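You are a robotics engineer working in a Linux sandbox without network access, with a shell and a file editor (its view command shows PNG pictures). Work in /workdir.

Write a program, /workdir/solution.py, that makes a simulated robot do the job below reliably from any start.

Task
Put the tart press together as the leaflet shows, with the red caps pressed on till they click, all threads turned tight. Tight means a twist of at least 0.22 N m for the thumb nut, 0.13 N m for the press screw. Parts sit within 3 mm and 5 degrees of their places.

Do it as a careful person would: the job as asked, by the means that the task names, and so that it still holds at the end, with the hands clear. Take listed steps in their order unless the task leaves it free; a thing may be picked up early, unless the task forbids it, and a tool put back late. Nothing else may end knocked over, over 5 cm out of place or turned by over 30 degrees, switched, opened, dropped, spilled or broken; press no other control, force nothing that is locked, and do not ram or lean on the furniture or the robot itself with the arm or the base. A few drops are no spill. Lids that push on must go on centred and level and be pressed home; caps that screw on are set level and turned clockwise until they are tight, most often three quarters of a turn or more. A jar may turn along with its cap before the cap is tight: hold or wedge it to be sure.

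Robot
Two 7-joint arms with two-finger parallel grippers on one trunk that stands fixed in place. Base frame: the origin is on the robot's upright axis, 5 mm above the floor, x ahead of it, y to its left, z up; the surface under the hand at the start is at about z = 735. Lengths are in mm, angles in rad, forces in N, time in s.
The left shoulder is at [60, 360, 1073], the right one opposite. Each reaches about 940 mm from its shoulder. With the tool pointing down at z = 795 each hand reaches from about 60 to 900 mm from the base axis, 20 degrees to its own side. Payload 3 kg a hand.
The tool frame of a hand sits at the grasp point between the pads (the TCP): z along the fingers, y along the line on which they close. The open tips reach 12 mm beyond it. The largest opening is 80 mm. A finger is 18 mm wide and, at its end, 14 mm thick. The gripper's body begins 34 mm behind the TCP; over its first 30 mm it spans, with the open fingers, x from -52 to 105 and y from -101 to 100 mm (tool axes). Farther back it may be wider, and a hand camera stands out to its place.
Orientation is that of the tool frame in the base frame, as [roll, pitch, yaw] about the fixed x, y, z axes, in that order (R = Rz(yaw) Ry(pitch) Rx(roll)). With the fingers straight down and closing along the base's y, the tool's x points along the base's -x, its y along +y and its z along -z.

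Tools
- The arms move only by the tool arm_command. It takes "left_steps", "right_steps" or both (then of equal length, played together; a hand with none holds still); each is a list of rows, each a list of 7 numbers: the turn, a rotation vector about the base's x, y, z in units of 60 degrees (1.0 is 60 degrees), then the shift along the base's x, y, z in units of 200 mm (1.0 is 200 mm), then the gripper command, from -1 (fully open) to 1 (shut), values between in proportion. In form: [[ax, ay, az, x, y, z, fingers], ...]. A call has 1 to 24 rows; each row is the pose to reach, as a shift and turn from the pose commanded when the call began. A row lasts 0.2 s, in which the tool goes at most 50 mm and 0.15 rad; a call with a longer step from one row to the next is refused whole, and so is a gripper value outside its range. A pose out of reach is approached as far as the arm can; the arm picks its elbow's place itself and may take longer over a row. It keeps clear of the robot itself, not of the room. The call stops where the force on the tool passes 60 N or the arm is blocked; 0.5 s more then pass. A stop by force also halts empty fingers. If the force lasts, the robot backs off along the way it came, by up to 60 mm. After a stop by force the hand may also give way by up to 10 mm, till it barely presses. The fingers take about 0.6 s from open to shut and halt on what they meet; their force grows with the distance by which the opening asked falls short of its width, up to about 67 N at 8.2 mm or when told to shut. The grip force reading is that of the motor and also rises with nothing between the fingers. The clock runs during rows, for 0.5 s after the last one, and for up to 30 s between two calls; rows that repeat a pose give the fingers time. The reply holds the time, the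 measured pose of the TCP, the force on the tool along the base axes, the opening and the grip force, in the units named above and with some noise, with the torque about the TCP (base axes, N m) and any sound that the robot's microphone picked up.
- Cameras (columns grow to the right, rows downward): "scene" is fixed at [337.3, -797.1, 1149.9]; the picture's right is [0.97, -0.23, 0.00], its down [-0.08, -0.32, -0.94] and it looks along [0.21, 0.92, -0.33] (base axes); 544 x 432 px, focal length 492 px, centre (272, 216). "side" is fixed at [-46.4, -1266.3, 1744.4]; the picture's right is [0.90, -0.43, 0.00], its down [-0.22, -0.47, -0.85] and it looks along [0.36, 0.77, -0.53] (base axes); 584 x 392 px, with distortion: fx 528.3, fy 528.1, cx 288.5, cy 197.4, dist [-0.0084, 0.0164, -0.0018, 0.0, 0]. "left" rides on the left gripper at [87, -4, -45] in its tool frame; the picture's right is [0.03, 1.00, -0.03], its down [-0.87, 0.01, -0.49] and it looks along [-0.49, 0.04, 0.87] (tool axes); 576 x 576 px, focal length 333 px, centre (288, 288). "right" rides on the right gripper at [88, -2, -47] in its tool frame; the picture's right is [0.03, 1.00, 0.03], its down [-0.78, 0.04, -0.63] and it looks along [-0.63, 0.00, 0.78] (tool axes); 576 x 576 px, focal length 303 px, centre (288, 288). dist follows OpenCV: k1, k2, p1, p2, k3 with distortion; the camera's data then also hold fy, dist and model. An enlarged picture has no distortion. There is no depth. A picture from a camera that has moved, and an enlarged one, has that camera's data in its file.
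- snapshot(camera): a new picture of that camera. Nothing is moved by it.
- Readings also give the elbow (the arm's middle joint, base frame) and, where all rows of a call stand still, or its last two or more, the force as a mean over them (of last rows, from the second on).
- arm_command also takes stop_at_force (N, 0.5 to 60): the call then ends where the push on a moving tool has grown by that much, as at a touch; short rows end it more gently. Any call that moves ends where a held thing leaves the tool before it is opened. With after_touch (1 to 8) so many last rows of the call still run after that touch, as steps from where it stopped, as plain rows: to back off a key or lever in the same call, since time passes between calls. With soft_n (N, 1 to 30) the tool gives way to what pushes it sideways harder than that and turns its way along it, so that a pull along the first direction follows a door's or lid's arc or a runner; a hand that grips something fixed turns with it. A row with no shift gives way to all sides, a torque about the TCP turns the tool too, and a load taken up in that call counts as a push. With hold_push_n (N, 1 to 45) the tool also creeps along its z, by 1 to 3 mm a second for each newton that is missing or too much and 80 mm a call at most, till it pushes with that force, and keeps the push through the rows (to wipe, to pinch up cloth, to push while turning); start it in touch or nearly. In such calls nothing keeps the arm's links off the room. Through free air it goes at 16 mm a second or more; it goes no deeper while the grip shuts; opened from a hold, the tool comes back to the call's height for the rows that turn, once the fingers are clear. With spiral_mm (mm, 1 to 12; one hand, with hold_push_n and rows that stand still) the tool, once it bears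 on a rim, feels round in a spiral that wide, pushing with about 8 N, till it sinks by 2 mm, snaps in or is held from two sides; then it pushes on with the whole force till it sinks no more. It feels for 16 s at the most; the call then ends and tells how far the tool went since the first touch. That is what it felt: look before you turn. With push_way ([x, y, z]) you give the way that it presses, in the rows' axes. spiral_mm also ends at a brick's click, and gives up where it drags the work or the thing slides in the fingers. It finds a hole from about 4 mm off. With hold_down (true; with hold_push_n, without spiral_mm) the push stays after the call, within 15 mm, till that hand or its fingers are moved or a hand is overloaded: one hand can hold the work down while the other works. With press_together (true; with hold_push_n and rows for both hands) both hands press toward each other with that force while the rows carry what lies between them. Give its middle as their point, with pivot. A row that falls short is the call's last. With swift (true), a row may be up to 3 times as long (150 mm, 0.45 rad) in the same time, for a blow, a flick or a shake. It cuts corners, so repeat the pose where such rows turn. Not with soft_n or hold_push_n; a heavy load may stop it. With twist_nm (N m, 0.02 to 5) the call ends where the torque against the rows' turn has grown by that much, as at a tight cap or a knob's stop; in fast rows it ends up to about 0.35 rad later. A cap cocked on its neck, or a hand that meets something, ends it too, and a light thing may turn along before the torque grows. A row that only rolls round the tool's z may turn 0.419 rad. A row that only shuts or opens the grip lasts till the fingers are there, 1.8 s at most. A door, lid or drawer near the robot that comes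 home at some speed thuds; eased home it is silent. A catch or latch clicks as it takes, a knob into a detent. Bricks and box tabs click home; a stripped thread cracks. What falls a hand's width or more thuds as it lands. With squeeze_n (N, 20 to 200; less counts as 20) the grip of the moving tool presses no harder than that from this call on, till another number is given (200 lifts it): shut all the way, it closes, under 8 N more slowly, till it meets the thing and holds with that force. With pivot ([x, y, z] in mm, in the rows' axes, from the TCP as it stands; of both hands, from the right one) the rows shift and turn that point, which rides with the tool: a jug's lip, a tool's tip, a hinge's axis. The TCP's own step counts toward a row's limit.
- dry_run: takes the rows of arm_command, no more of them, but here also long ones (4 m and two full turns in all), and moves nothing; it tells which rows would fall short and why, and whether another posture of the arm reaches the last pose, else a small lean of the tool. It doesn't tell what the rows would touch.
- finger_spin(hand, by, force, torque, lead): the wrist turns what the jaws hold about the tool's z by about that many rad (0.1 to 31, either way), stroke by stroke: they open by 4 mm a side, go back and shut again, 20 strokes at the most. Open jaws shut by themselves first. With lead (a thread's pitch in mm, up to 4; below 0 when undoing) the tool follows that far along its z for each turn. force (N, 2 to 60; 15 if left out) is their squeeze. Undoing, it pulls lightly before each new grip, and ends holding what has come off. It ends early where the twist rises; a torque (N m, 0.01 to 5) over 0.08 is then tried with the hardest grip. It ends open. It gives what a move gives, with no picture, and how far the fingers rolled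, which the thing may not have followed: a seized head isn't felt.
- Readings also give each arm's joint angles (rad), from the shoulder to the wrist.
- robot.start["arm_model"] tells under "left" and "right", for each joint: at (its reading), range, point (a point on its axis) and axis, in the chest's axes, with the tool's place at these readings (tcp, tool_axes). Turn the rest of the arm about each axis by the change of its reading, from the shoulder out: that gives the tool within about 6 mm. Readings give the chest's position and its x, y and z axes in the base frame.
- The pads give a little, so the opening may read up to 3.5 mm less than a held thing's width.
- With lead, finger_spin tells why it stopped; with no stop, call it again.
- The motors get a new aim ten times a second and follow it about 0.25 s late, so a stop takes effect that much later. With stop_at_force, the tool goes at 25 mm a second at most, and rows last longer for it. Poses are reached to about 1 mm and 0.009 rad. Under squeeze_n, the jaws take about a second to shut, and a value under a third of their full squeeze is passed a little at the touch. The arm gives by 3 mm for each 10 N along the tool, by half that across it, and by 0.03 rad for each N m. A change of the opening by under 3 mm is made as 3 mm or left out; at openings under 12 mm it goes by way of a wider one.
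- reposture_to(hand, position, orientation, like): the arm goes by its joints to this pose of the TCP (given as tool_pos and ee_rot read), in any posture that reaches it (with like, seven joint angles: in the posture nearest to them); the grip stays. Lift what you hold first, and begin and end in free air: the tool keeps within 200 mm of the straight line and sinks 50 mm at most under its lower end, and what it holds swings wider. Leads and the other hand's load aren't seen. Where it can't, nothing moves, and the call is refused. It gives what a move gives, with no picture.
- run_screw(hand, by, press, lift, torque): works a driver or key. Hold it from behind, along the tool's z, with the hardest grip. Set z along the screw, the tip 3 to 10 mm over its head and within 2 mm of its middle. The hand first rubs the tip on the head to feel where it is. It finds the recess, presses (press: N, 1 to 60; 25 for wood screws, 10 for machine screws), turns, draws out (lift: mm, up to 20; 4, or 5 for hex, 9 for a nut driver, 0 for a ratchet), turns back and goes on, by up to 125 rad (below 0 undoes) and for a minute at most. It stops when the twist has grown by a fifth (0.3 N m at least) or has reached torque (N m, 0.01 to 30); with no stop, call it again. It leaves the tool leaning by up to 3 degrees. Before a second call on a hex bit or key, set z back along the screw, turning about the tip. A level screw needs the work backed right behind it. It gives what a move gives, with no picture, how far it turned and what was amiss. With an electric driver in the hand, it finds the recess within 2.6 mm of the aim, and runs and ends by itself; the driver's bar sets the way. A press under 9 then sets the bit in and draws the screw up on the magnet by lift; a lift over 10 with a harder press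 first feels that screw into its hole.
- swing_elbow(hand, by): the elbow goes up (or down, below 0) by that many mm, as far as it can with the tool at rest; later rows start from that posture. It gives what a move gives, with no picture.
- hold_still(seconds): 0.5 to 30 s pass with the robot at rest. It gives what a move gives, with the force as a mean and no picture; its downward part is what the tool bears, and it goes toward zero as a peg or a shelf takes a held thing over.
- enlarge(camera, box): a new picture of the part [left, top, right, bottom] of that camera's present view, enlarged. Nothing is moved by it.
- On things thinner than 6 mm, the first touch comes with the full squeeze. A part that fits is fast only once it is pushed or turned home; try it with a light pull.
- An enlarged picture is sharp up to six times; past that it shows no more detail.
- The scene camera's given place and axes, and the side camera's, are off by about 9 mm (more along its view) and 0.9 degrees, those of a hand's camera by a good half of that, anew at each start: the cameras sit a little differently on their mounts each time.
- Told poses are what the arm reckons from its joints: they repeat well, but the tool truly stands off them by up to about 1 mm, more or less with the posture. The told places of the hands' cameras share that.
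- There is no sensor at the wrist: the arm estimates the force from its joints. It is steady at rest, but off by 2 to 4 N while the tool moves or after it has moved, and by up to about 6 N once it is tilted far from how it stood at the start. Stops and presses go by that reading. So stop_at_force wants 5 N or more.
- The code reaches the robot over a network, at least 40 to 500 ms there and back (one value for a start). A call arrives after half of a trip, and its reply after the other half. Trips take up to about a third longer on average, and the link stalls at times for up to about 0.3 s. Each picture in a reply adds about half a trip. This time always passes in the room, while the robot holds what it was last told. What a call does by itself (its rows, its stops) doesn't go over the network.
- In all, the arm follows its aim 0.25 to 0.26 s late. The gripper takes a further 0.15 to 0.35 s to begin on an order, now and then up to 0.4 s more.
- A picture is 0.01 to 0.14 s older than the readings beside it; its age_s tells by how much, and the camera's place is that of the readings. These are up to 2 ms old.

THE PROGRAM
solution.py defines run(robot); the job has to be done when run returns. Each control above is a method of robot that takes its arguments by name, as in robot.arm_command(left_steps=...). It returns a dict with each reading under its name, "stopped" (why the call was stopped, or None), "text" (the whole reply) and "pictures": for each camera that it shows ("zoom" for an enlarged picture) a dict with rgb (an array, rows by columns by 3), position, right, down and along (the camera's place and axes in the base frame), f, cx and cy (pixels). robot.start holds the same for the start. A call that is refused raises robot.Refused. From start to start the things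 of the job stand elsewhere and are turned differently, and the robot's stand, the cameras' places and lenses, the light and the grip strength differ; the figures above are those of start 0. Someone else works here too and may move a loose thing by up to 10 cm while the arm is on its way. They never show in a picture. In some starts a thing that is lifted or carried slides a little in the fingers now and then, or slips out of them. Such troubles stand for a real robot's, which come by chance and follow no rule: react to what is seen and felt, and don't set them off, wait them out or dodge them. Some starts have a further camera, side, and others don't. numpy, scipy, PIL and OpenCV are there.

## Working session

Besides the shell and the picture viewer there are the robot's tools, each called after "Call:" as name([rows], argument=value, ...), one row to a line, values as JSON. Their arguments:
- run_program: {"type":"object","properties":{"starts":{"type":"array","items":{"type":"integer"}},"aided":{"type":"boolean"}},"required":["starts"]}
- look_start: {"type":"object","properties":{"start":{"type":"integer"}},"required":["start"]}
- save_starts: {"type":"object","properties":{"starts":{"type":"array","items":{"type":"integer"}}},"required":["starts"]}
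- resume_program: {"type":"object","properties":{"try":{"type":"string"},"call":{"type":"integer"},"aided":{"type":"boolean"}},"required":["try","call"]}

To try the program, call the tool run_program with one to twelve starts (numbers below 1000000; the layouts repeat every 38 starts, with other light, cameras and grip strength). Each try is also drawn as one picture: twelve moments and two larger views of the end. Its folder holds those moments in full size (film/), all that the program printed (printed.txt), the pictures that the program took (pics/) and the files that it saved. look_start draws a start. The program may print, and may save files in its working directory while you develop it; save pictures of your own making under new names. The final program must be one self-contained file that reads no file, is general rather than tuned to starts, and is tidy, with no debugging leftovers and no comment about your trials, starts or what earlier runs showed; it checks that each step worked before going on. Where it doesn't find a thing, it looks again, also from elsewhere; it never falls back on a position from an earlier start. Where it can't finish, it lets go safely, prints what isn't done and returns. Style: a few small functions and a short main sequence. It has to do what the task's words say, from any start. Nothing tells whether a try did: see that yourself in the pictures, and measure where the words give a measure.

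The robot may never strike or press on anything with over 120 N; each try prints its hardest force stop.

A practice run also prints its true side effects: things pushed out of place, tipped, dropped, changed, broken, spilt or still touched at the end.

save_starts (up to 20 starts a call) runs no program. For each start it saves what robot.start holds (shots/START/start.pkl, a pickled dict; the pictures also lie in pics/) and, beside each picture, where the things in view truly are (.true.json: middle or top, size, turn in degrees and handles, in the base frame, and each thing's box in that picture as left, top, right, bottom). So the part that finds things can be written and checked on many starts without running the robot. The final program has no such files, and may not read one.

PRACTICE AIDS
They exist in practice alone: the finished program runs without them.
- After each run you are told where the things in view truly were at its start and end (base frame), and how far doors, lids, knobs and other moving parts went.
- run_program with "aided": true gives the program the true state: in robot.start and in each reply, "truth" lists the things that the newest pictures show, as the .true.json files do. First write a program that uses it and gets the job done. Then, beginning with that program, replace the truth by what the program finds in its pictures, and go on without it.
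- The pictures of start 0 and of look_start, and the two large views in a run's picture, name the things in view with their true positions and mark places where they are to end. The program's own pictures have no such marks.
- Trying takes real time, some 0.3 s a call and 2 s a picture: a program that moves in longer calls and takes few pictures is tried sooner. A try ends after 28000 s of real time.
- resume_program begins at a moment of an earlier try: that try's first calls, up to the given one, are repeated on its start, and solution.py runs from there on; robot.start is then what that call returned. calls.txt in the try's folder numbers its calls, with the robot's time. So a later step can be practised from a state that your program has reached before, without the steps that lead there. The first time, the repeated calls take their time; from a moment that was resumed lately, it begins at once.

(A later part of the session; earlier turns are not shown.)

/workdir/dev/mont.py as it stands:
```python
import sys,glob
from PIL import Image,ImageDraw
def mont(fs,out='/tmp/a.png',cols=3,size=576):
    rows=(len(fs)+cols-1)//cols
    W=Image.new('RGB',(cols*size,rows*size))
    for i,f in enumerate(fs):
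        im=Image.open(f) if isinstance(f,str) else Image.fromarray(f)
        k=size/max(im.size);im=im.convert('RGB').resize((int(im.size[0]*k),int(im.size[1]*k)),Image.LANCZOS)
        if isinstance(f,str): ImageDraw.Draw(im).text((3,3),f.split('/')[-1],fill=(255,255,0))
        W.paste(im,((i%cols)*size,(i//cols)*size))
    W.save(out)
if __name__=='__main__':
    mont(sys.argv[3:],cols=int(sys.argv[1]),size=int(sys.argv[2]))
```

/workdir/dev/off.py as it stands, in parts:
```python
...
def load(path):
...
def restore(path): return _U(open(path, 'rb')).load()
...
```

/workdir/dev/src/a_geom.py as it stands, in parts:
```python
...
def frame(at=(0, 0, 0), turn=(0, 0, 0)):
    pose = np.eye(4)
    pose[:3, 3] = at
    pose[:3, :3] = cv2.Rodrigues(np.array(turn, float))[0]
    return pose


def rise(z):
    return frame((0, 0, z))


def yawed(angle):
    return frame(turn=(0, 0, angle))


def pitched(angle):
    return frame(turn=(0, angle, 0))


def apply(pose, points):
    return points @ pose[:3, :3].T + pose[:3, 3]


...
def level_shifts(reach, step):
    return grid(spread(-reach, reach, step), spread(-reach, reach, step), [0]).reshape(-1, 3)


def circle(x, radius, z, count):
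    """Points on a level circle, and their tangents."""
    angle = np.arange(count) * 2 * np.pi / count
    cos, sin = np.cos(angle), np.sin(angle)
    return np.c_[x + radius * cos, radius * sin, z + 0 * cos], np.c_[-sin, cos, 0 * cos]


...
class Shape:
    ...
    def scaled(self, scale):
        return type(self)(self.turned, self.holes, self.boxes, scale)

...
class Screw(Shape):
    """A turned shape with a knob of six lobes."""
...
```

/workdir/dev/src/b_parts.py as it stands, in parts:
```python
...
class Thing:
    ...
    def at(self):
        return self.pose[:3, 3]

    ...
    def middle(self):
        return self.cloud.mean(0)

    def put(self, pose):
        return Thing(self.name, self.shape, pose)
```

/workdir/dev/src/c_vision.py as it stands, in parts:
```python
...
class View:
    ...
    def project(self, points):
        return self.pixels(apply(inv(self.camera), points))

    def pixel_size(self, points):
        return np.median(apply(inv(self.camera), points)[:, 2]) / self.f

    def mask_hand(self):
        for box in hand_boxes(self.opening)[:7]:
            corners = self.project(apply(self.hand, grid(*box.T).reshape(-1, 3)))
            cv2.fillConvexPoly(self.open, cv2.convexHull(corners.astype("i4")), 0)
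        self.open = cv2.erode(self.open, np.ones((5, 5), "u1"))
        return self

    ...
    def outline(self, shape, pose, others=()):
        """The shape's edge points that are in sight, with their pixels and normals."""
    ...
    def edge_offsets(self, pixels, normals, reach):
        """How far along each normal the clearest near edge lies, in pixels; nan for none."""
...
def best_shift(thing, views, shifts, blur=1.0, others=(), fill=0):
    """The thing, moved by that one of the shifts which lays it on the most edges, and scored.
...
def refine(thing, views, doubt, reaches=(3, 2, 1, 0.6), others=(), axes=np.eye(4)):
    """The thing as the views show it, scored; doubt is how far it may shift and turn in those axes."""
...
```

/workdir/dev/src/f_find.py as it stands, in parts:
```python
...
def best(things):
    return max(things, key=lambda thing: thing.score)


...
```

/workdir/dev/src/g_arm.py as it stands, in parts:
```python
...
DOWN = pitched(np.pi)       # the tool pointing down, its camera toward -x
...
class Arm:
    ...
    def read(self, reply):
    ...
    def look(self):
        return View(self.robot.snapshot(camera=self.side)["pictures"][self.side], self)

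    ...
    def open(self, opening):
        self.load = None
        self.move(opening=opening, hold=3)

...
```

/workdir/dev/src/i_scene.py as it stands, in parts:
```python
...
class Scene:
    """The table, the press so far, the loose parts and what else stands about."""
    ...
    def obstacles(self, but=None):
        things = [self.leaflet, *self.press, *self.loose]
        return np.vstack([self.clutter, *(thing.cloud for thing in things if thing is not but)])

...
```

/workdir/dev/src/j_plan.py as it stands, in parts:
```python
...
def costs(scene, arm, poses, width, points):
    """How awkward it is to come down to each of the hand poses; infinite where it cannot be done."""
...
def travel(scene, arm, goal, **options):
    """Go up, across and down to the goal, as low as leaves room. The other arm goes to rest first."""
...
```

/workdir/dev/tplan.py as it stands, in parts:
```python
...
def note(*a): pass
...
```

```bash
cd /workdir && cat dev/src/d_search.py dev/src/f_find.py dev/fitscrew.py dev/off.py dev/sum.sh dev/r.sh dev/build.sh
```

```text
# ---------------------------------------------------------------- finding things

class EdgeMap:
    """The level edges on which several views agree, as seen from above at 1 mm a cell."""

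    def __init__(self, views, level, low, high):
        self.views, self.level, self.low = views, level, np.array(low, float)
        self.size = tuple(np.subtract(high, low).astype(int))
        self.layers = []
        cells = self.cells(0, 100).astype("f4")
        for view in views:
            eye, pixels = view.camera[:3, 3], view.project(cells)
            coarse = np.maximum(norm(cells - eye.astype("f4"), axis=2) / view.f, 1).astype("f4")
            image = sample(view.image, pixels)
            dx, dy = (cv2.Sobel(image, -1, *order, scale=1 / 8) for order in ((0, 1), (1, 0)))
            xx, yy, xy = (cv2.transform(a * b, np.ones((1, 3))) for a, b in ((dx, dx), (dy, dy), (dx, dy)))
            weight = sample(view.open, pixels) / coarse ** 2
            gain = weight / (cv2.dilate(xx + yy, np.ones((3, 3))) + (0.1 / coarse) ** 2)
            self.layers.append((eye, np.dstack([(xx - yy) * gain, 2 * xy * gain, weight]).astype("f2")))

    def cells(self, height, margin=0):
        return grid(*(np.arange(-margin, n + margin) + a for a, n in zip(self.low, self.size)), [self.level + height])[:, :, 0]

    def at(self, height):
        """Edges at that height over the level: cosine and sine of twice the normal's angle."""
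        total = 0
        for eye, layer in self.layers:
            zoom = (eye[2] - self.level) / (eye[2] - self.level - height)
            row, column = (eye[:2] - self.low) * (1 - zoom) + 100
            total = total + cv2.warpAffine(layer.astype("f4"), np.array([[zoom, 0, column], [0, zoom, row]]), self.size[::-1],
                                           flags=cv2.INTER_LINEAR | cv2.WARP_INVERSE_MAP)
        return total[..., :2] / (total[..., 2:] + 0.1)

    def matches(self, shape, rim, foot, count, turns=(0,), step=1):
        """The poses, with the shape's origin at height foot, whose creases at its rim fit best."""
        field = cv2.GaussianBlur(self.at(foot + rim), (0, 0), 0.6 * step)[::step, ::step]
        points, tangents = (np.vstack(column) for column in zip(*shape.creases))
        on_rim = abs(points[:, 2] - rim) < 0.3
        points, tangents = points[on_rim] / step, tangents[on_rim]
        half = int(norm(points[:, :2], axis=1).max()) + 2
        best, best_turn = np.zeros((2, *field.shape[:2]), "f4")
        for turn in turns:
            kernel = np.zeros((2 * half + 1, 2 * half + 1, 2), "f4")
            twice = 2 * (np.arctan2(tangents[:, 1], tangents[:, 0]) + turn)
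            cells = np.rint(apply(yawed(turn), points)[:, :2] + half).astype(int)
            np.add.at(kernel, tuple(cells.T), -np.c_[np.cos(twice), np.sin(twice)] / len(points))
            merit = sum(cv2.filter2D(field[..., k], -1, kernel[..., k], borderType=0) for k in (0, 1))
            best_turn[merit > best] = turn
            best = np.maximum(best, merit)
        peaks = np.argwhere((best == ndimage.maximum_filter(best, 9)) & (best > 0.08))
        peaks = sorted(map(tuple, peaks), key=lambda cell: -best[cell])[:count]
        return [(frame((*(self.low + np.multiply(cell, step)), self.level + foot), (0, 0, best_turn[cell])), best[cell])
                for cell in peaks]


WORK_AREA = (280, -620), (990, 640)
COLOURS = {"grey": (5.1, -0.05, -0.1), "dark": (4.05, -0.05, 0), "black": (3.55, -0.05, -0.05), "brass": (4.6, 0.2, 0.9),
           "red": (4.4, 1.1, 0.1), "blue": (4.6, -0.85, -0.6), "green": (4.45, -0.9, 0.05), "wood": (4.5, 0.3, 0.4)}
TABLE_LIGHT = 4.9
TO_HUES = np.array([[1 / 3, 1 / 3, 1 / 3], [1, -1, 0], [0, 1, -1]]).T     # from the logarithms of red, green, blue


def best(things):
    return max(things, key=lambda thing: thing.score)


def nearest_views(views, points, count=3):
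    showing = [view for view in views if view.shows(view.project(points)).mean() > 0.7]
    return sorted(showing, key=lambda view: norm(view.camera[:3, 3] - points.mean(0)))[:count]


def colour_miss(thing, views, colour):
    points = (thing.cloud * 0.85 + thing.middle * 0.15)[None]
    seen = np.median([np.median(sample(view.image, view.project(points))[0], 0) for view in views], 0)
    return max(norm(seen @ TO_HUES - COLOURS[colour]) - 0.4, 0)


def judged(thing, views, colour, doubt, reaches=(3, 2, 1)):
    """The thing refined on its nearest views; its edges and colour add to its score."""
    views = nearest_views(views, thing.cloud)
    if not views:
        return thing
    seen = best(refine(thing.put(thing.pose @ yawed(roll)), views, doubt, reaches) for roll in thing.shape.rolls)
    seen.score += thing.score - 0.5 * colour_miss(seen, views, colour)
    return seen


def find_standing(edges, name, shape, rim, colour, count=6):
    turns, step = (np.arange(0, np.pi, 0.035), 2) if shape.boxes else ((0,), 1)
    for pose, merit in edges.matches(shape, rim, 0, count, turns, step):
        yield judged(Thing(name, shape, pose, merit), edges.views, colour, (3, 3, 0, 0, 0, 0.05 * bool(shape.boxes)))


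def resting_poses(shape):
    """The ways in which a turned part can lie, with its middle over the origin."""
    form, middle = shape.turned[0][1], (0, shape.cloud[:, 2].mean())
    hull = ConvexHull(np.vstack([form, form * (-1, 1)]))
    for (a, b), (x, z, offset) in zip(hull.points[hull.simplices], hull.equations):
        if (a - middle) @ (b - a) < 0 < (b - middle) @ (b - a) and x > -1e-6 and z > -0.99:
            pose = rise(-offset) @ pitched(np.arctan2(x, -z))
            yield frame((-apply(pose, shape.cloud)[:, 0].mean(), 0, 0)) @ pose


def coloured_spots(edges, colour, height, known, taken, count):
    """The places at that height that look most like the colour, where no known thing is in the way."""
    cells, miss, seen = edges.cells(height)[::3, ::3], 0.5, 0.2
    for view in edges.views:
        pixels = view.project(cells)
        shown, hues = sample(view.clear_of(known), pixels), sample(view.image, pixels) @ TO_HUES
        if shown.any():
            hues[..., 0] += TABLE_LIGHT - np.median(hues[shown > 0, 0])
            miss, seen = miss + shown * norm(hues - COLOURS[colour], axis=2), seen + shown
    miss = ndimage.gaussian_filter(miss / seen, 1.2)
    miss[taken(cells)] = np.inf
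    spots = np.argwhere(miss == ndimage.minimum_filter(miss, 15))
    return [cells[spot] for spot in sorted(map(tuple, spots), key=lambda spot: miss[spot])[:count]]


def find_lying(edges, name, shape, colour, known, taken):
    """A turned part on its side or head, sought at the unexplained spots of its colour."""
    for spot in coloured_spots(edges, colour, 0.9 * min(shape.radius, shape.height), known, taken, 6):
        views, shifts = nearest_views(edges.views, spot[None]), level_shifts(24, 3)
        for rest in resting_poses(shape):
            poses = [frame((*spot[:2], edges.level), (0, 0, turn)) @ rest
                     for turn in np.arange(0, 6.28 if rest[2, 2] > -0.99 else 0.1, 0.262)]
            things = [best_shift(Thing(name, shape, pose), views, shifts, 2.5, fill=1) for pose in poses]
            for thing in sorted(things, key=lambda thing: 0.3 * taken(thing.cloud).mean() - thing.score)[:2]:
                yield judged(thing, views, colour, (3, 3, 0.1, 0.002, 0.002, 0.3), (4, 3, 2, 1))


def find_block(edges, scale, taken):
    shapes = [Shape(boxes=[((-32, -wide, 0), (32, wide, high))], scale=scale) for wide, high in ((32, 40), (20, 64))]
    return pick_out([block for shape in shapes for block in find_standing(edges, "block", shape, shape.height, "wood", 20)
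                     if block.at[0] > 380 and not taken(block.at) and block.score > 0.3], ["block"])


def find_dishes(edges, taken, height=22):
    """Points that cover the dishes and other wide, low things."""
    cells, rims = edges.cells(height), norm(edges.at(height - 2), axis=2) > 0.45
    rims[rims] = ~taken(cells[rims])
    labels, count = ndimage.label(ndimage.maximum_filter(rims, 9))
    for label in range(1, count + 1):
        rim = np.argwhere(rims & (labels == label))
        if len(rim) > 150 and np.linalg.eigvalsh(np.cov(rim.T))[0] > 120 and rim[:, 0].mean() > 100:
            cover = cv2.fillConvexPoly(np.zeros(rims.shape, "u1"), cv2.convexHull(rim[:, ::-1].astype("i4")), 1)
            yield np.vstack([cells[tuple(rim[::3].T)], cells[::8, ::8][cover[::8, ::8] > 0]])


def find_leaflet(edges, scale):
    foot, card = (Shape(boxes=[((0, -212, low), (0.5, 212, high))], scale=scale) for low, high in ((-5, 0), (0, 307)))
    found = []
    for pose, merit in edges.matches(foot, 0, 2, 25, np.arange(-0.3, 0.3, 0.015), 2):
        pose = pose @ pitched(0.553)
        views = nearest_views(edges.views, apply(pose, card.cloud), 4)
        found.append(best_shift(Thing("leaflet", card, pose), views, spread(-60, 60, 2)[:, None] * pose[:3, 1], 3))
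        found[-1].score += merit
    return best(found)


def find_wall(views, table):
    """The pose of the table's left edge, where the wall rises; y points into the wall."""
    edges = EdgeMap(views, table, (330, 400), (930, 850))
    return edges.matches(Shape(boxes=[((-280, 0, -5), (280, 0.5, 0))]), 0, 0, 1, np.arange(-0.2, 0.2, 0.01), 2)[0][0]


def overlap(one, other):
    """The share of one thing's top view that lies in the other's."""
    return np.mean(cKDTree(other.cloud[:, :2]).query(one.cloud[:, :2])[0] < 4)


def pick_out(found, names):
    """The best of the things found, bars first: one for each name, no two in one place."""
    names, chosen = list(names), []
    for thing in sorted(found, key=lambda thing: (not thing.shape.boxes, -thing.score)):
        if thing.name in names and all(max(overlap(thing, other), overlap(other, thing)) < 0.4 for other in chosen):
            names.remove(thing.name)
            chosen.append(thing)
    return chosen


exec(open('/workdir/dev/off.py').read())
def views(run,tags): return [v.mask_hand() for v in load(f'/workdir/runs/{run}/log.pkl')[0] if v.tag in tags]
def lying(path): sc=restore('/workdir/runs/'+path); return sc,[p for p in sc.loose if p.name=='screw'][0]
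G=[]
for run,pk,tags in (('023_start0','s597',(601,604)),('023_start0','s615',(615,619,622)),('029_start2','s647',(654,657)),('029_start4','s728',(732,735)),('029_start4','s786',(790,793)),('029_start4','s854',(858,861))):
    sc,p=lying(f'{run}/{pk}.pkl'); V=views(run,tags)
    p=best_shift(p,V[:1],level_shifts(5,1)); p=best(refine(p.put(p.pose@yawed(r)),V,(3,3,1,.03,.03,.05)) for r in p.shape.rolls); G.append((sc,p,V)); print(run,len(V),p.score)
def shape(q): return Screw([(0,[(q[0],q[1]),(q[2],q[3]),(q[2],q[4]),(q[5],q[6]),(q[5],72.2),(q[7],q[8])])])
q0=[2.5,-2,5.9,2,56.5,22.9,60.5,10,74.5]
def sight(n):
    S=shape(n[:9]); out=[]
    for k,(sc,p,V) in enumerate(G):
        m=n[9+6*k:15+6*k]; out+=[(v,S.scaled(sc.scale),p.pose@rise(50)@frame(m[:3],m[3:])@rise(-50)) for v in V]
    return out
from scipy.optimize import least_squares
n0=n=np.r_[q0,np.zeros(6*len(G))]; doubt=np.r_[[1,3,.5,2,3,2,2,3,2],[3,3,3,.05,.05,.2]*len(G)]
def warp(pts,q,qq,s):
    a,b=shape(q).turned[0][1]*s,shape(qq).turned[0][1]*s
    k=np.interp(pts[:,2],a[:,1],b[:,0])/np.interp(pts[:,2],a[:,1],a[:,0])
    return np.c_[pts[:,:2]*k[:,None],np.interp(pts[:,2],a[:,1],b[:,1])]
for reach in (2,1.5,1.5,1,1,.7,.7):
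    M=[];i=0;S=sight(n)
    for k,(sc,p,V) in enumerate(G):
        for v in V:
            _,sh,pose=S[i];i+=1; pts,px,nm=v.outline(sh,pose); size=v.pixel_size(apply(pose,pts)); o=v.edge_offsets(px,nm,max(reach/size,1.5)); g=np.isfinite(o)
            M.append((k,v,pts[g],(px+nm*o[:,None])[g],nm[g],size))
    q=n[:9].copy()
    def res(x):
        out=[(x-n0)/doubt*.3]
        for k,v,pts,px,nm,size in M:
            sc,p,_=G[k]; m=x[9+6*k:15+6*k]
            out.append(((v.project(apply(p.pose@rise(50)@frame(m[:3],m[3:])@rise(-50),warp(pts,q,x[:9],sc.scale)))-px)*nm).sum(1)*size)
        return np.concatenate(out)
    n=least_squares(res,n,loss='cauchy',f_scale=reach/4,max_nfev=12,x_scale=doubt).x; print(reach,n[:9])
S=sight(n);i=0
for sc,p,V in G:
    _,sh,pose=S[i]; i+=len(V); print('tip/knob height',(apply(pose,np.array([[0,0,n[3]],[0,0,66]])*sc.scale)[:,2]-sc.table)/sc.scale,np.degrees(np.arccos(pose[2,2])),best_shift(Thing('',sh,pose),V,np.zeros((1,3)),.7).score)
mont([overlay(v,[Thing('',sh,pose)])[230:500,170:440] for v,sh,pose in (S[4],S[6],S[8],S[11])],cols=4,size=450)
# offline helpers: load sources and logged pictures
import glob,pickle,types,sys,time,numpy as np,cv2
sys.path.insert(0,'/workdir/dev')
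from mont import mont
np.set_printoptions(precision=2,suppress=True,linewidth=200)
for f in sorted(glob.glob('/workdir/dev/src/[a-y]*.py')): exec(compile(open(f).read(),f,'exec'))
def load(path):
    L=pickle.load(open(path,'rb'));arms={s:types.SimpleNamespace(side=s,mount=np.eye(4),sign=1 if s=='left' else -1) for s in('left','right')};V=[];truth=None
    for l in L:
        if not isinstance(l,dict): truth=l;continue
        a=arms[l['side']];a.pose=np.eye(4);a.pose[:3,:3]=l['R'];a.pose[:3,3]=l['p'];a.opening=l['w']
        if 'mount' in l: a.mount=l['mount']
        
        if l['rgb'].ndim<3: l['rgb']=cv2.imdecode(l['rgb'],1)
        v=View(l,a);v.rgb=l['rgb'];v.tag=l['tag'];V.append(v)
    return V,arms,truth
def overlay(v,things,others=()):
    im=v.rgb.copy()
    for t in things:
        for u in v.outline(t.shape,t.pose,others)[1]: cv2.circle(im,tuple((u*16).round().astype(int)),12,(255,0,255),-1,cv2.LINE_AA,4)
    return im
NAMES={'press die':'die','fluted tart tin':'tin','press plunger':'plunger','stop sleeve':'sleeve','guide bush':'bush','ram bar':'ram bar','thrust pad':'pad','press bridge':'bridge','plunger cap':'cap','thumb nut':'nut'}
def views_of(run,st):
    import json,re
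    start=pickle.load(open(f'/workdir/shots/{st}/start.pkl','rb')); robot=types.SimpleNamespace(start=start)
    arms={s:Arm(robot,s) for s in('left','right')}; off={s:inv(View(start['pictures'][s],a).told)@a.pose for s,a in arms.items()}; cal={}
    for l in open(run+'/notes.txt'):
        if ' cal ' in l: cal[l.split()[2]]=np.array([float(x) for x in re.findall(r'-?\d+\.\d+',l)])/[1,1,1,1e3,1e3,1e3,1,1,1,1e3,1e3]
    V=[]
    for f in sorted(glob.glob(run+'/pics/*.json')):
        n,side=f.split('/')[-1][:-5].split('_')
        if int(n)==0 or side not in arms: continue
        pic=json.load(open(f)); pic['rgb']=cv2.imread(f[:-4]+'png')[...,::-1].copy(); a=arms[side]; a.mount=frame(cal[side][:3],cal[side][3:6])
        v=View(pic,a); v.hand=v.told@off[side]; v.rgb=pic['rgb']; v.tag=int(n); V.append(v.mask_hand())
    return V,(cal['left']+cal['right'])/2
def survey_of(st):
    if st not in (0,1,3,5,6,8,10,11):
        V,n=views_of(glob.glob(f'/workdir/runs/01[67]_start{st}')[0],st)
        return V[:7]+V[10:17],frame(n[6:9],(0,0,n[9])),n[10],None
    M=pickle.load(open('/workdir/dev/cal.pkl','rb'))
    V,arms,truth=load(f'/workdir/runs/008_start{st}/log.pkl')
    for s in arms: arms[s].mount=frame(M[st,s][:3],M[st,s][3:6])
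    n=(M[st,'left']+M[st,'right'])/2
    return [v.mask_hand() for v in V[:7]+V[8:15]],frame(n[6:9],(0,0,n[9])),n[10],truth

def note(*a): print(*a)
def show(*a): pass
class _U(pickle.Unpickler):
    def persistent_load(self, n): return None if n == 'robot' else globals()[n]
def restore(path): return _U(open(path, 'rb')).load()
class _P(pickle.Pickler):
    def persistent_id(self, o):
        if isinstance(o, type) and globals().get(o.__name__) is o and o.__module__ == Arm.__module__: return o.__name__
def scene_of(st):
    import os
    path=f'/workdir/dev/scene{st}.pkl'
    if os.path.exists(path): return restore(path)
    views,pose,scale,truth=survey_of(st)
    robot=types.SimpleNamespace(start=pickle.load(open(f'/workdir/shots/{st}/start.pkl','rb')))
    self=Scene.__new__(Scene); self.arms=[Arm(robot,s) for s in('left','right')]
    for a in self.arms: a.robot=None; a.pose=a.aim=a.rest
    self.loose,self.placed,self.scale=[],[],scale
    self.shapes = {name: shape.scaled(self.scale) for name, shape in SHAPES.items()}
    self.base = Thing("base", self.shapes["base"], pose); self.table = pose[2,3] - PLATE * self.scale
    edges = EdgeMap(views, self.table, *WORK_AREA)
    self.wall, self.leaflet = find_wall(views, self.table), find_leaflet(edges, self.scale)
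    self.read_table(edges)
    _P(open(path,'wb')).dump(self)
    return self
def topview(sc,extra=(),k=0.5):
    im=np.full((int(800*k),int(1300*k),3),255,'u1')
    def px(p): return np.c_[(680-p[:,1])*k,(1050-p[:,0])*k].astype(int)
    for u in px(sc.clutter): cv2.circle(im,tuple(u),1,(255,150,0),-1)
    for t,c in [(sc.leaflet,(200,200,200))]+[(t,(0,150,0)) for t in sc.press]+[(t,(0,0,255)) for t in sc.loose]+[(t,(255,0,0)) for t in extra]:
        for u in px(t.cloud): cv2.circle(im,tuple(u),1,c,-1)
    for t in sc.loose: cv2.putText(im,t.name[:3],tuple(px(t.at[None])[0]+(6,-6)),0,0.35,(0,0,0))
    cv2.line(im,*map(tuple,px(apply(sc.wall,np.array([[-400,0,0],[400,0,0.]])))),(0,0,0))
    return im
def why(sc,arm,pose,width,but=None):
    boxes=hand_boxes(width+SLACK); out=[]; balls=arm.links.balls(arm.links.solve([pose])[0])[0]
    for t in [sc.leaflet,*sc.press,*sc.loose,types.SimpleNamespace(name='clutter',cloud=sc.clutter)]:
        if t is but or not len(t.cloud): continue
        near=apply(inv(pose),t.cloud)[:,None]
        g=np.maximum(boxes[:,0]-near,near-boxes[:,1]); g=(norm(np.maximum(g,0),axis=2)+np.minimum(g.max(2),0)).min(0)
        if cdist(balls,t.cloud).min()<66: out.append(f'{t.name}/ball{cdist(balls,t.cloud).min(1).argmin()}:{cdist(balls,t.cloud).min()-62:.0f}')
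        out+=[f"{t.name}/{'pad f2 f3 pad f2 f3 palm body back cam boom wrist'.split()[k]}:{g[k]:.0f}" for k in np.where(g<4)[0]]
    return f'strain {arm.links.solve([pose,rise(120)@pose])[1]} '+' '.join(out)

def built_to(sc,upto):
    for name in list(KINDS)[:list(KINDS).index(upto)]:
        sc.loose=[p for p in sc.loose if p.name!=name]
        for x in sc.free_seats(name): sc.placed.append(Thing(name,sc.shapes[name],inv(sc.base.pose)@sc.seat(name,x)))
    return sc
#!/bin/bash
# compact summary of the last run batch (or the given number)
cd /workdir; n=${1:-$(ls runs | tail -1 | cut -d_ -f1)}
for d in runs/${n}_start*; do echo "--- $d $(tail -1 $d/notes.txt)"; grep -E "TROUBLE|SLID|Error|File |  move |posture|heard.*(thud|crack)|passed its limit|^[0-9]+ (move|drag|push)" $d/notes.txt | cut -c1-${2:-110} | head -${3:-14}; grep "  down" $d/notes.txt | grep -v "\[0.00 0.00\]" | cut -c1-100 | head -4; done
#!/bin/bash
awk -v a=$2 -v b=$3 '$1+0>=a && $1+0<=b' /workdir/runs/$1/notes.txt | grep -v "travel\|== keep" | cut -c1-${4:-130}
#!/bin/bash
# dev build (hooks) by default; "final" strips the dev lines
cd /workdir
if [ "$1" = final ]; then cat dev/src/[a-y]*.py | grep -v '# dev$' > solution.py; else cat dev/src/*.py > solution.py; fi
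python3 -c "import ast;ast.parse(open('/workdir/solution.py').read())" && wc -l solution.py
```

View /tmp/a.png

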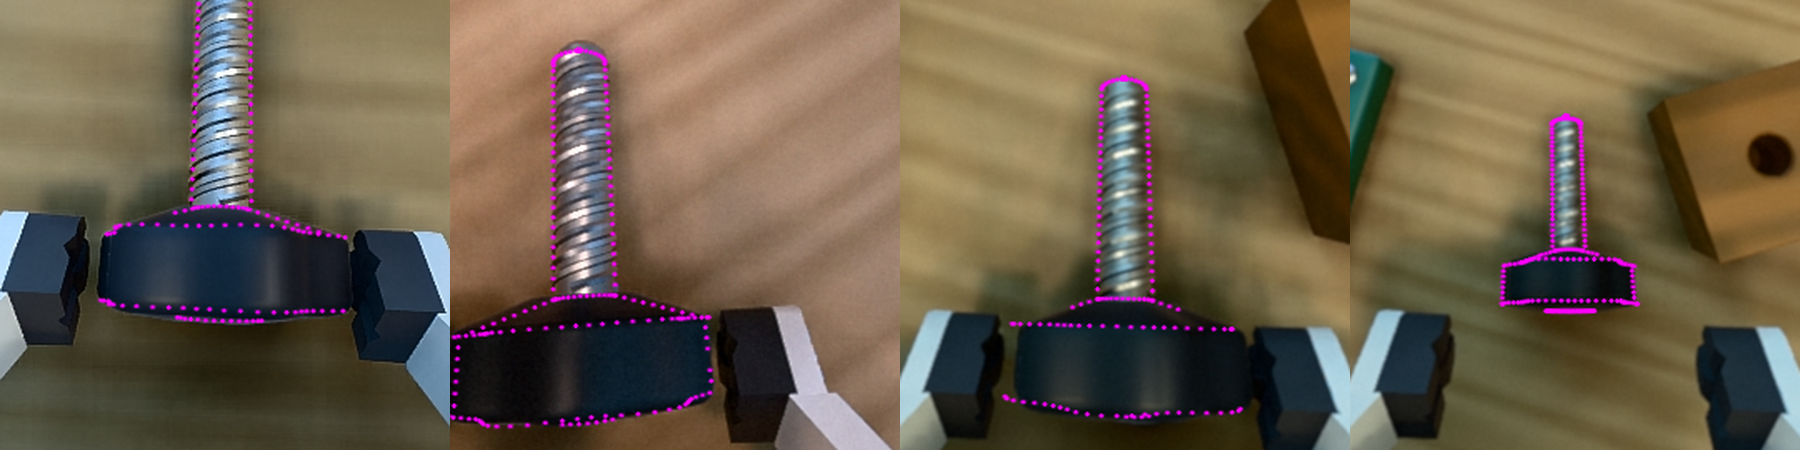

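```bash
cd /workdir && dev/r.sh 029_start2 640 760 150; ls runs/029_start2 | tail -50 | tr '\n' ' '
```

```text
643    * finger_spin {'fingers rolled': 0.017, 'strokes': 2}
643   spin 0 0.02 True [0.46 0.32 -0.27] [-0.13 -0.03 0.09]
647   base [0.08 -0.13 -0.36] -0.46 0.76
647   seated nut [-0.12 0.02 -0.12] [-10.05 -1.12] 0.83
647 mount screw right 3.98 [477.59 -317.09 746.45] [-0.66 0.34 0.67] [606.05 36.95 901.69] [-0.80 -0.30 -0.52]
654   loose screw [-2.17 -0.68 -0.00] 0.43
657   held screw [2.72 0.10 -2.06] [-0.17 -4.96 0.11] 0.41 0.55 SLID
658   gripped 1.04 [0.40 -1.30 1.40]
663   held screw [-0.00 -0.13 0.03] [0.36 -4.89 -0.20] 0.61 0.61 
663   base [0.03 0.12 -0.61] 0.42 0.76
666   down screw True [0.00 0.00] [-0.10 0.24 45.54] [-1.40 -1.80 0.30]
668   thread -0.50 8.10 [-0.50 -1.80 -0.60]
671    * arm_command {'stopped in row 6 (right hand)': 'the force on the tool passed its limit at 70 N (the readings are from after the stop); the com
671    move right [-21.94 0.51 -39.95] [4.98 -0.57 1.81] [-0.50 -2.80 -0.20]
671   down screw True [0.00 0.00] [-1.80 -0.16 41.54] [-0.50 -2.80 -0.20]
673   thread -1.10 0.00 [-0.30 -0.80 1.20]
676   base [-0.03 -0.14 0.39] 0.15 0.77
676   seated screw [0.09 0.35 40.06] [9.32 3.31] 0.58
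681    * finger_spin {'fingers rolled': 3.002, 'strokes': 2}
681   spin 40.06 3.00 False [-0.28 -0.13 37.40] [0.02 0.05 0.05]
685    * finger_spin {'fingers rolled': 3.002, 'strokes': 2}
685   spin 35.35 3.00 False [-0.48 0.57 34.20] [0.04 -0.06 -0.09]
689    * finger_spin {'fingers rolled': 3.002, 'strokes': 2}
689   spin 30.64 3.00 False [0.52 -0.33 28.00] [0.00 0.04 0.03]
693    * finger_spin {'fingers rolled': 3.002, 'strokes': 2}
693   spin 25.92 3.00 False [-0.28 0.07 24.30] [0.01 0.09 0.19]
697    * finger_spin {'fingers rolled': 3.002, 'strokes': 2}
697   spin 21.21 3.00 False [-0.48 0.27 19.20] [0.12 0.18 -0.09]
701    * finger_spin {'fingers rolled': 3.002, 'strokes': 2}
701   spin 16.50 3.00 False [0.32 0.77 14.50] [0.12 -0.09 0.05]
705    * finger_spin {'fingers rolled': 3.002, 'strokes': 2}
705   spin 11.79 3.00 False [-0.68 0.87 10.40] [0.18 -0.06 0.08]
709    * finger_spin {'fingers rolled': 3.002, 'strokes': 2}
709   spin 7.08 3.00 False [-0.68 0.77 5.00] [0.31 0.10 0.05]
713    * finger_spin {'fingers rolled': 1.588, 'strokes': 3}
713   spin 2.36 1.59 True [-0.18 0.27 0.80] [-0.22 -0.21 0.01]
717    * finger_spin {'fingers rolled': 0.017, 'strokes': 2}
717   spin 0 0.02 True [-0.18 0.07 0.20] [0.14 -0.19 -0.10]
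721   base [-0.19 0.04 -0.16] 1.16 0.69
721   seated screw [-0.04 -0.15 0.33] [6.09 4.49] 0.60
727 == end sim 1790.50 real 1431.50
o476_065.jpg o482_066.jpg o488_067.jpg o497_068.jpg o504_069.jpg o507_070.jpg o512_071.jpg o520_072.jpg o523_073.jpg o529_074.jpg o535_075.jpg o539_076.jpg o542_077.jpg o548_078.jpg o556_079.jpg o593_080.jpg o597_081.jpg o600_082.jpg o606_083.jpg o614_084.jpg o647_085.jpg o654_086.jpg o657_087.jpg o663_088.jpg o676_089.jpg o721_090.jpg pics printed.txt s064.pkl s083.pkl s105.pkl s127.pkl s148.pkl s167.pkl s186.pkl s208.pkl s231.pkl s270.pkl s297.pkl s324.pkl s352.pkl s410.pkl s438.pkl s469.pkl s497.pkl s512.pkl s535.pkl s593.pkl s647.pkl solution.py 
```

```bash
cd /workdir && python3 dev/mont.py 4 500 runs/029_start2/o657_087.jpg runs/029_start2/o663_088.jpg runs/029_start2/o676_089.jpg runs/029_start2/o721_090.jpg
```

```text
(no output)
```

View /tmp/a.png

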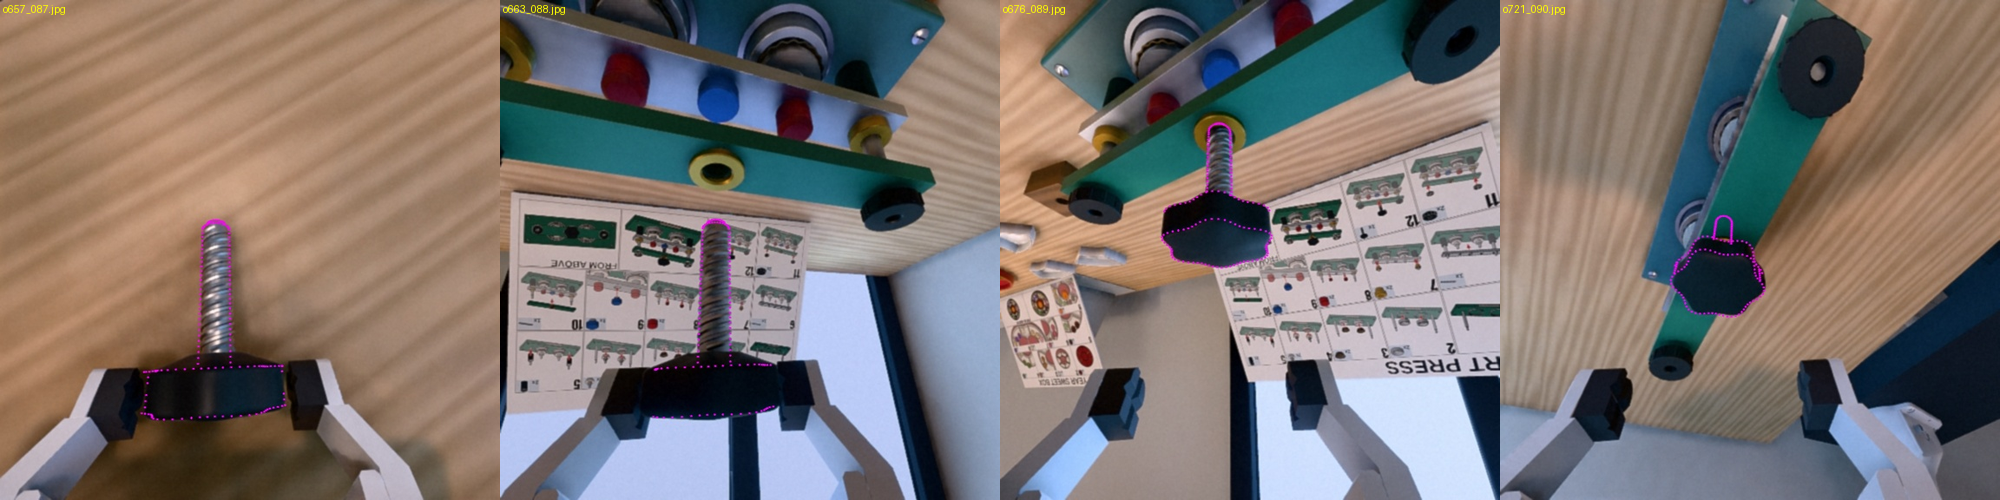

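```bash
cd /workdir && python3 - <<'E'
import pickle
L=pickle.load(open('runs/029_start2/log.pkl','rb'))
for l in L:
    if l['tag'] in (654,657,663,676,721):
        t=l['truth']; print(l['tag'], None if t is None else [ (x.get('name'),) for x in t] if isinstance(t,list) else str(t)[:600])
E
grep -il screw shots/*/*.json shots/*/pics/*.json 2>/dev/null | head
```

```text
654 [('press die',), ('fluted tart tin',), ('press plunger',), ('stop sleeve',), ('guide bush',), ('press die',), ('fluted tart tin',), ('press plunger',), ('stop sleeve',), ('guide bush',), ('ram bar',), ('thrust pad',), ('press bridge',), ('plunger cap',), ('thumb nut',), ('plunger cap',)]
657 [('press die',), ('fluted tart tin',), ('press plunger',), ('stop sleeve',), ('guide bush',), ('press die',), ('fluted tart tin',), ('press plunger',), ('stop sleeve',), ('guide bush',), ('ram bar',), ('thrust pad',), ('press bridge',), ('plunger cap',), ('thumb nut',), ('plunger cap',)]
663 [('press die',), ('fluted tart tin',), ('press plunger',), ('stop sleeve',), ('guide bush',), ('press die',), ('fluted tart tin',), ('press plunger',), ('stop sleeve',), ('guide bush',), ('ram bar',), ('thrust pad',), ('press bridge',), ('plunger cap',), ('thumb nut',), ('plunger cap',)]
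676 [('press die',), ('fluted tart tin',), ('press plunger',), ('stop sleeve',), ('guide bush',), ('press die',), ('fluted tart tin',), ('press plunger',), ('stop sleeve',), ('guide bush',), ('ram bar',), ('thrust pad',), ('press bridge',), ('plunger cap',), ('thumb nut',), ('plunger cap',)]
721 [('press die',), ('fluted tart tin',), ('press plunger',), ('stop sleeve',), ('guide bush',), ('press die',), ('fluted tart tin',), ('press plunger',), ('stop sleeve',), ('guide bush',), ('ram bar',), ('thrust pad',), ('press bridge',), ('plunger cap',), ('thumb nut',), ('plunger cap',)]
```

```bash
cd /workdir && cat > dev/exp.py <<'E'
def _run(robot):
    scene = Scene([Arm(robot, "left"), Arm(robot, "right")])
    part = [p for p in scene.loose if p.name == 'screw'][0]
    arm = scene.arms[int(part.at[1] < 0)]
    n = 0
    for yaw in np.arange(8) * np.pi / 4:
        for lean in (-0.35,):
            pose = frame(part.middle, (0, 0, yaw)) @ pitched(lean) @ frame((0, 0, 75)) @ DOWN
            if np.isfinite(costs(scene, arm, [pose], 70, scene.obstacles())[0]):
                travel(scene, arm, pose, opening=80, hold=3); arm.look(); note('view', yaw)
E
echo /workdir/runs/029_start2/s064.pkl > dev/resume.txt; dev/build.sh
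```

```text
1460 solution.py
```

Call:
resume_program(try="029_start2", call=64, aided=true)

```text
start 2: the program ran to its end; ended at 136 s after 24 calls; force stops 0; side effects: none; picture: runs/030_start2/film.png
truly, at the start (base frame, mm): press die middle [847.0, -317.0, 751.0], turned -31.0 degrees; fluted tart tin middle [910.0, -250.0, 751.0], turned -113.0 degrees; press plunger middle [772.0, 248.0, 771.0], turned -74.0 degrees; stop sleeve middle [778.0, 489.0, 764.0], turned 162.0 degrees; guide bush middle [421.0, -121.0, 752.0], turned 105.0 degrees; press die middle [433.0, 149.0, 751.0], turned -145.0 degrees; fluted tart tin middle [528.0, 293.0, 751.0], turned -114.0 degrees; press plunger middle [545.0, -142.0, 771.0], turned -79.0 degrees; stop sleeve middle [683.0, -160.0, 764.0], turned 145.0 degrees; guide bush middle [583.0, -178.0, 752.0], turned 152.0 degrees; ram bar middle [767.0, -48.0, 748.0], turned -78.0 degrees; thrust pad middle [447.0, 7.0, 751.0], turned 129.0 degrees; press bridge middle [672.0, 131.0, 750.0], turned -80.0 degrees; plunger cap middle [485.0, 113.0, 751.0], turned 116.0 degrees; thumb nut middle [580.0, 438.0, 750.0], turned 152.0 degrees; plunger cap middle [754.0, -355.0, 751.0], turned 33.0 degrees
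truly, at the end (base frame, mm): press die middle [847.0, -317.0, 751.0], turned -31.0 degrees; fluted tart tin middle [910.0, -250.0, 751.0], turned -113.0 degrees; press plunger middle [772.0, 248.0, 771.0], turned -74.0 degrees; stop sleeve middle [778.0, 489.0, 764.0], turned 162.0 degrees; guide bush middle [421.0, -121.0, 752.0], turned 105.0 degrees; press die middle [433.0, 149.0, 751.0], turned -145.0 degrees; fluted tart tin middle [528.0, 293.0, 751.0], turned -114.0 degrees; press plunger middle [545.0, -142.0, 771.0], turned -79.0 degrees; stop sleeve middle [683.0, -160.0, 764.0], turned 145.0 degrees; guide bush middle [583.0, -178.0, 752.0], turned 152.0 degrees; ram bar middle [767.0, -48.0, 748.0], turned -78.0 degrees; thrust pad middle [447.0, 7.0, 751.0], turned 129.0 degrees; press bridge middle [672.0, 131.0, 750.0], turned -80.0 degrees; plunger cap middle [485.0, 113.0, 751.0], turned 116.0 degrees; thumb nut middle [580.0, 438.0, 750.0], turned 152.0 degrees; plunger cap middle [754.0, -355.0, 751.0], turned 33.0 degrees
```

```bash
cd /workdir && rm dev/exp.py; cat > dev/fitscrew2.py <<'E'
exec(open('/workdir/dev/off.py').read())
from scipy.optimize import least_squares
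sc=restore('/workdir/runs/029_start2/s064.pkl'); p=[p for p in sc.loose if p.name=='screw'][0]
V=[v.mask_hand() for v in load('/workdir/runs/030_start2/log.pkl')[0]]; print(len(V), sc.scale)
def shape(q): return Screw([(0,[(q[0],q[1]),(q[2],q[3]),(q[2],q[4]),(q[5],q[6]),(q[5],72.2),(q[7],q[8])])])
q0=[2.5,-2,5.9,2,56,22.9,60,10,74.5]
p.shape=shape(q0).scaled(sc.scale)
p=best_shift(p,V,level_shifts(5,1)); p=best(refine(p.put(p.pose@yawed(r)),V,(3,3,1,.03,.03,.05)) for r in np.arange(12)*np.pi/36); print(p.score)
def pose_of(m): return p.pose@rise(50)@frame(m[:3],m[3:])@rise(-50)
n0=n=np.r_[q0,np.zeros(6)]; doubt=np.r_[[1,3,.5,2,3,2,2,3,2],[3,3,3,.05,.05,.2]]
def warp(pts,q,qq,s):
    a,b=shape(q).turned[0][1]*s,shape(qq).turned[0][1]*s
    k=np.interp(pts[:,2],a[:,1],b[:,0])/np.interp(pts[:,2],a[:,1],a[:,0])
    return np.c_[pts[:,:2]*k[:,None],np.interp(pts[:,2],a[:,1],b[:,1])]
for reach in (2,1.5,1.5,1,1,.7,.7):
    M=[];q=n[:9].copy();sh=shape(q).scaled(sc.scale);pose=pose_of(n[9:])
    for v in V:
        pts,px,nm=v.outline(sh,pose); size=v.pixel_size(apply(pose,pts)); o=v.edge_offsets(px,nm,max(reach/size,1.5)); g=np.isfinite(o)
        M.append((v,pts[g],(px+nm*o[:,None])[g],nm[g],size))
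    def res(x):
        out=[(x-n0)/doubt*.3]
        for v,pts,px,nm,size in M: out.append(((v.project(apply(pose_of(x[9:]),warp(pts,q,x[:9],sc.scale)))-px)*nm).sum(1)*size)
        return np.concatenate(out)
    n=least_squares(res,n,loss='cauchy',f_scale=reach/4,max_nfev=12,x_scale=doubt).x; print(reach,n[:9])
sh=shape(n[:9]).scaled(sc.scale);pose=pose_of(n[9:]);T=Thing('',sh,pose)
print('tip/knob height',(apply(pose,np.array([[0,0,n[3]],[0,0,66]])*sc.scale)[:,2]-sc.table)/sc.scale,np.degrees(np.arccos(pose[2,2])),best_shift(T,V,np.zeros((1,3)),.7).score, 'lobe dir',pose[2,:2])
ims=[]
for v in V:
    c=v.project(T.middle[None])[0].astype(int).clip(90,486); im=cv2.resize(v.rgb[c[1]-90:c[1]+90,c[0]-90:c[0]+90],None,fx=3,fy=3,interpolation=cv2.INTER_CUBIC)
    for u in v.outline(sh,pose)[1]: cv2.circle(im,tuple((((u-c+90+.5)*3-.5)*16).round().astype(int)),12,(255,0,255),-1,cv2.LINE_AA,4)
    ims.append(im)
mont(ims,cols=4,size=480)
E
python3 dev/fitscrew2.py
```

```text
6 0.9861946583717349
0.4897732098006846
2 [ 2.32 -1.51  5.86  1.58 55.43 22.77 60.66 10.12 75.23]
1.5 [ 2.26 -1.43  5.91  1.33 55.4  22.74 60.79 10.18 76.31]
1.5 [ 2.33 -1.32  6.    1.27 55.36 22.74 60.83 10.19 76.8 ]
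1 [ 2.27 -1.33  5.99  1.21 55.4  22.71 60.81 10.14 77.04]
1 [ 1.95 -1.43  5.96  1.24 55.42 22.71 60.8  10.15 77.06]
0.7 [ 1.8  -1.52  5.95  1.2  55.4  22.69 60.76 10.03 77.16]
0.7 [ 1.83 -1.54  5.98  1.16 55.34 22.68 60.72  9.98 77.14]
tip/knob height [ 6.68 25.45] 73.1732086245846 0.541719590150902 lobe dir [-0.96 -0.  ]
```

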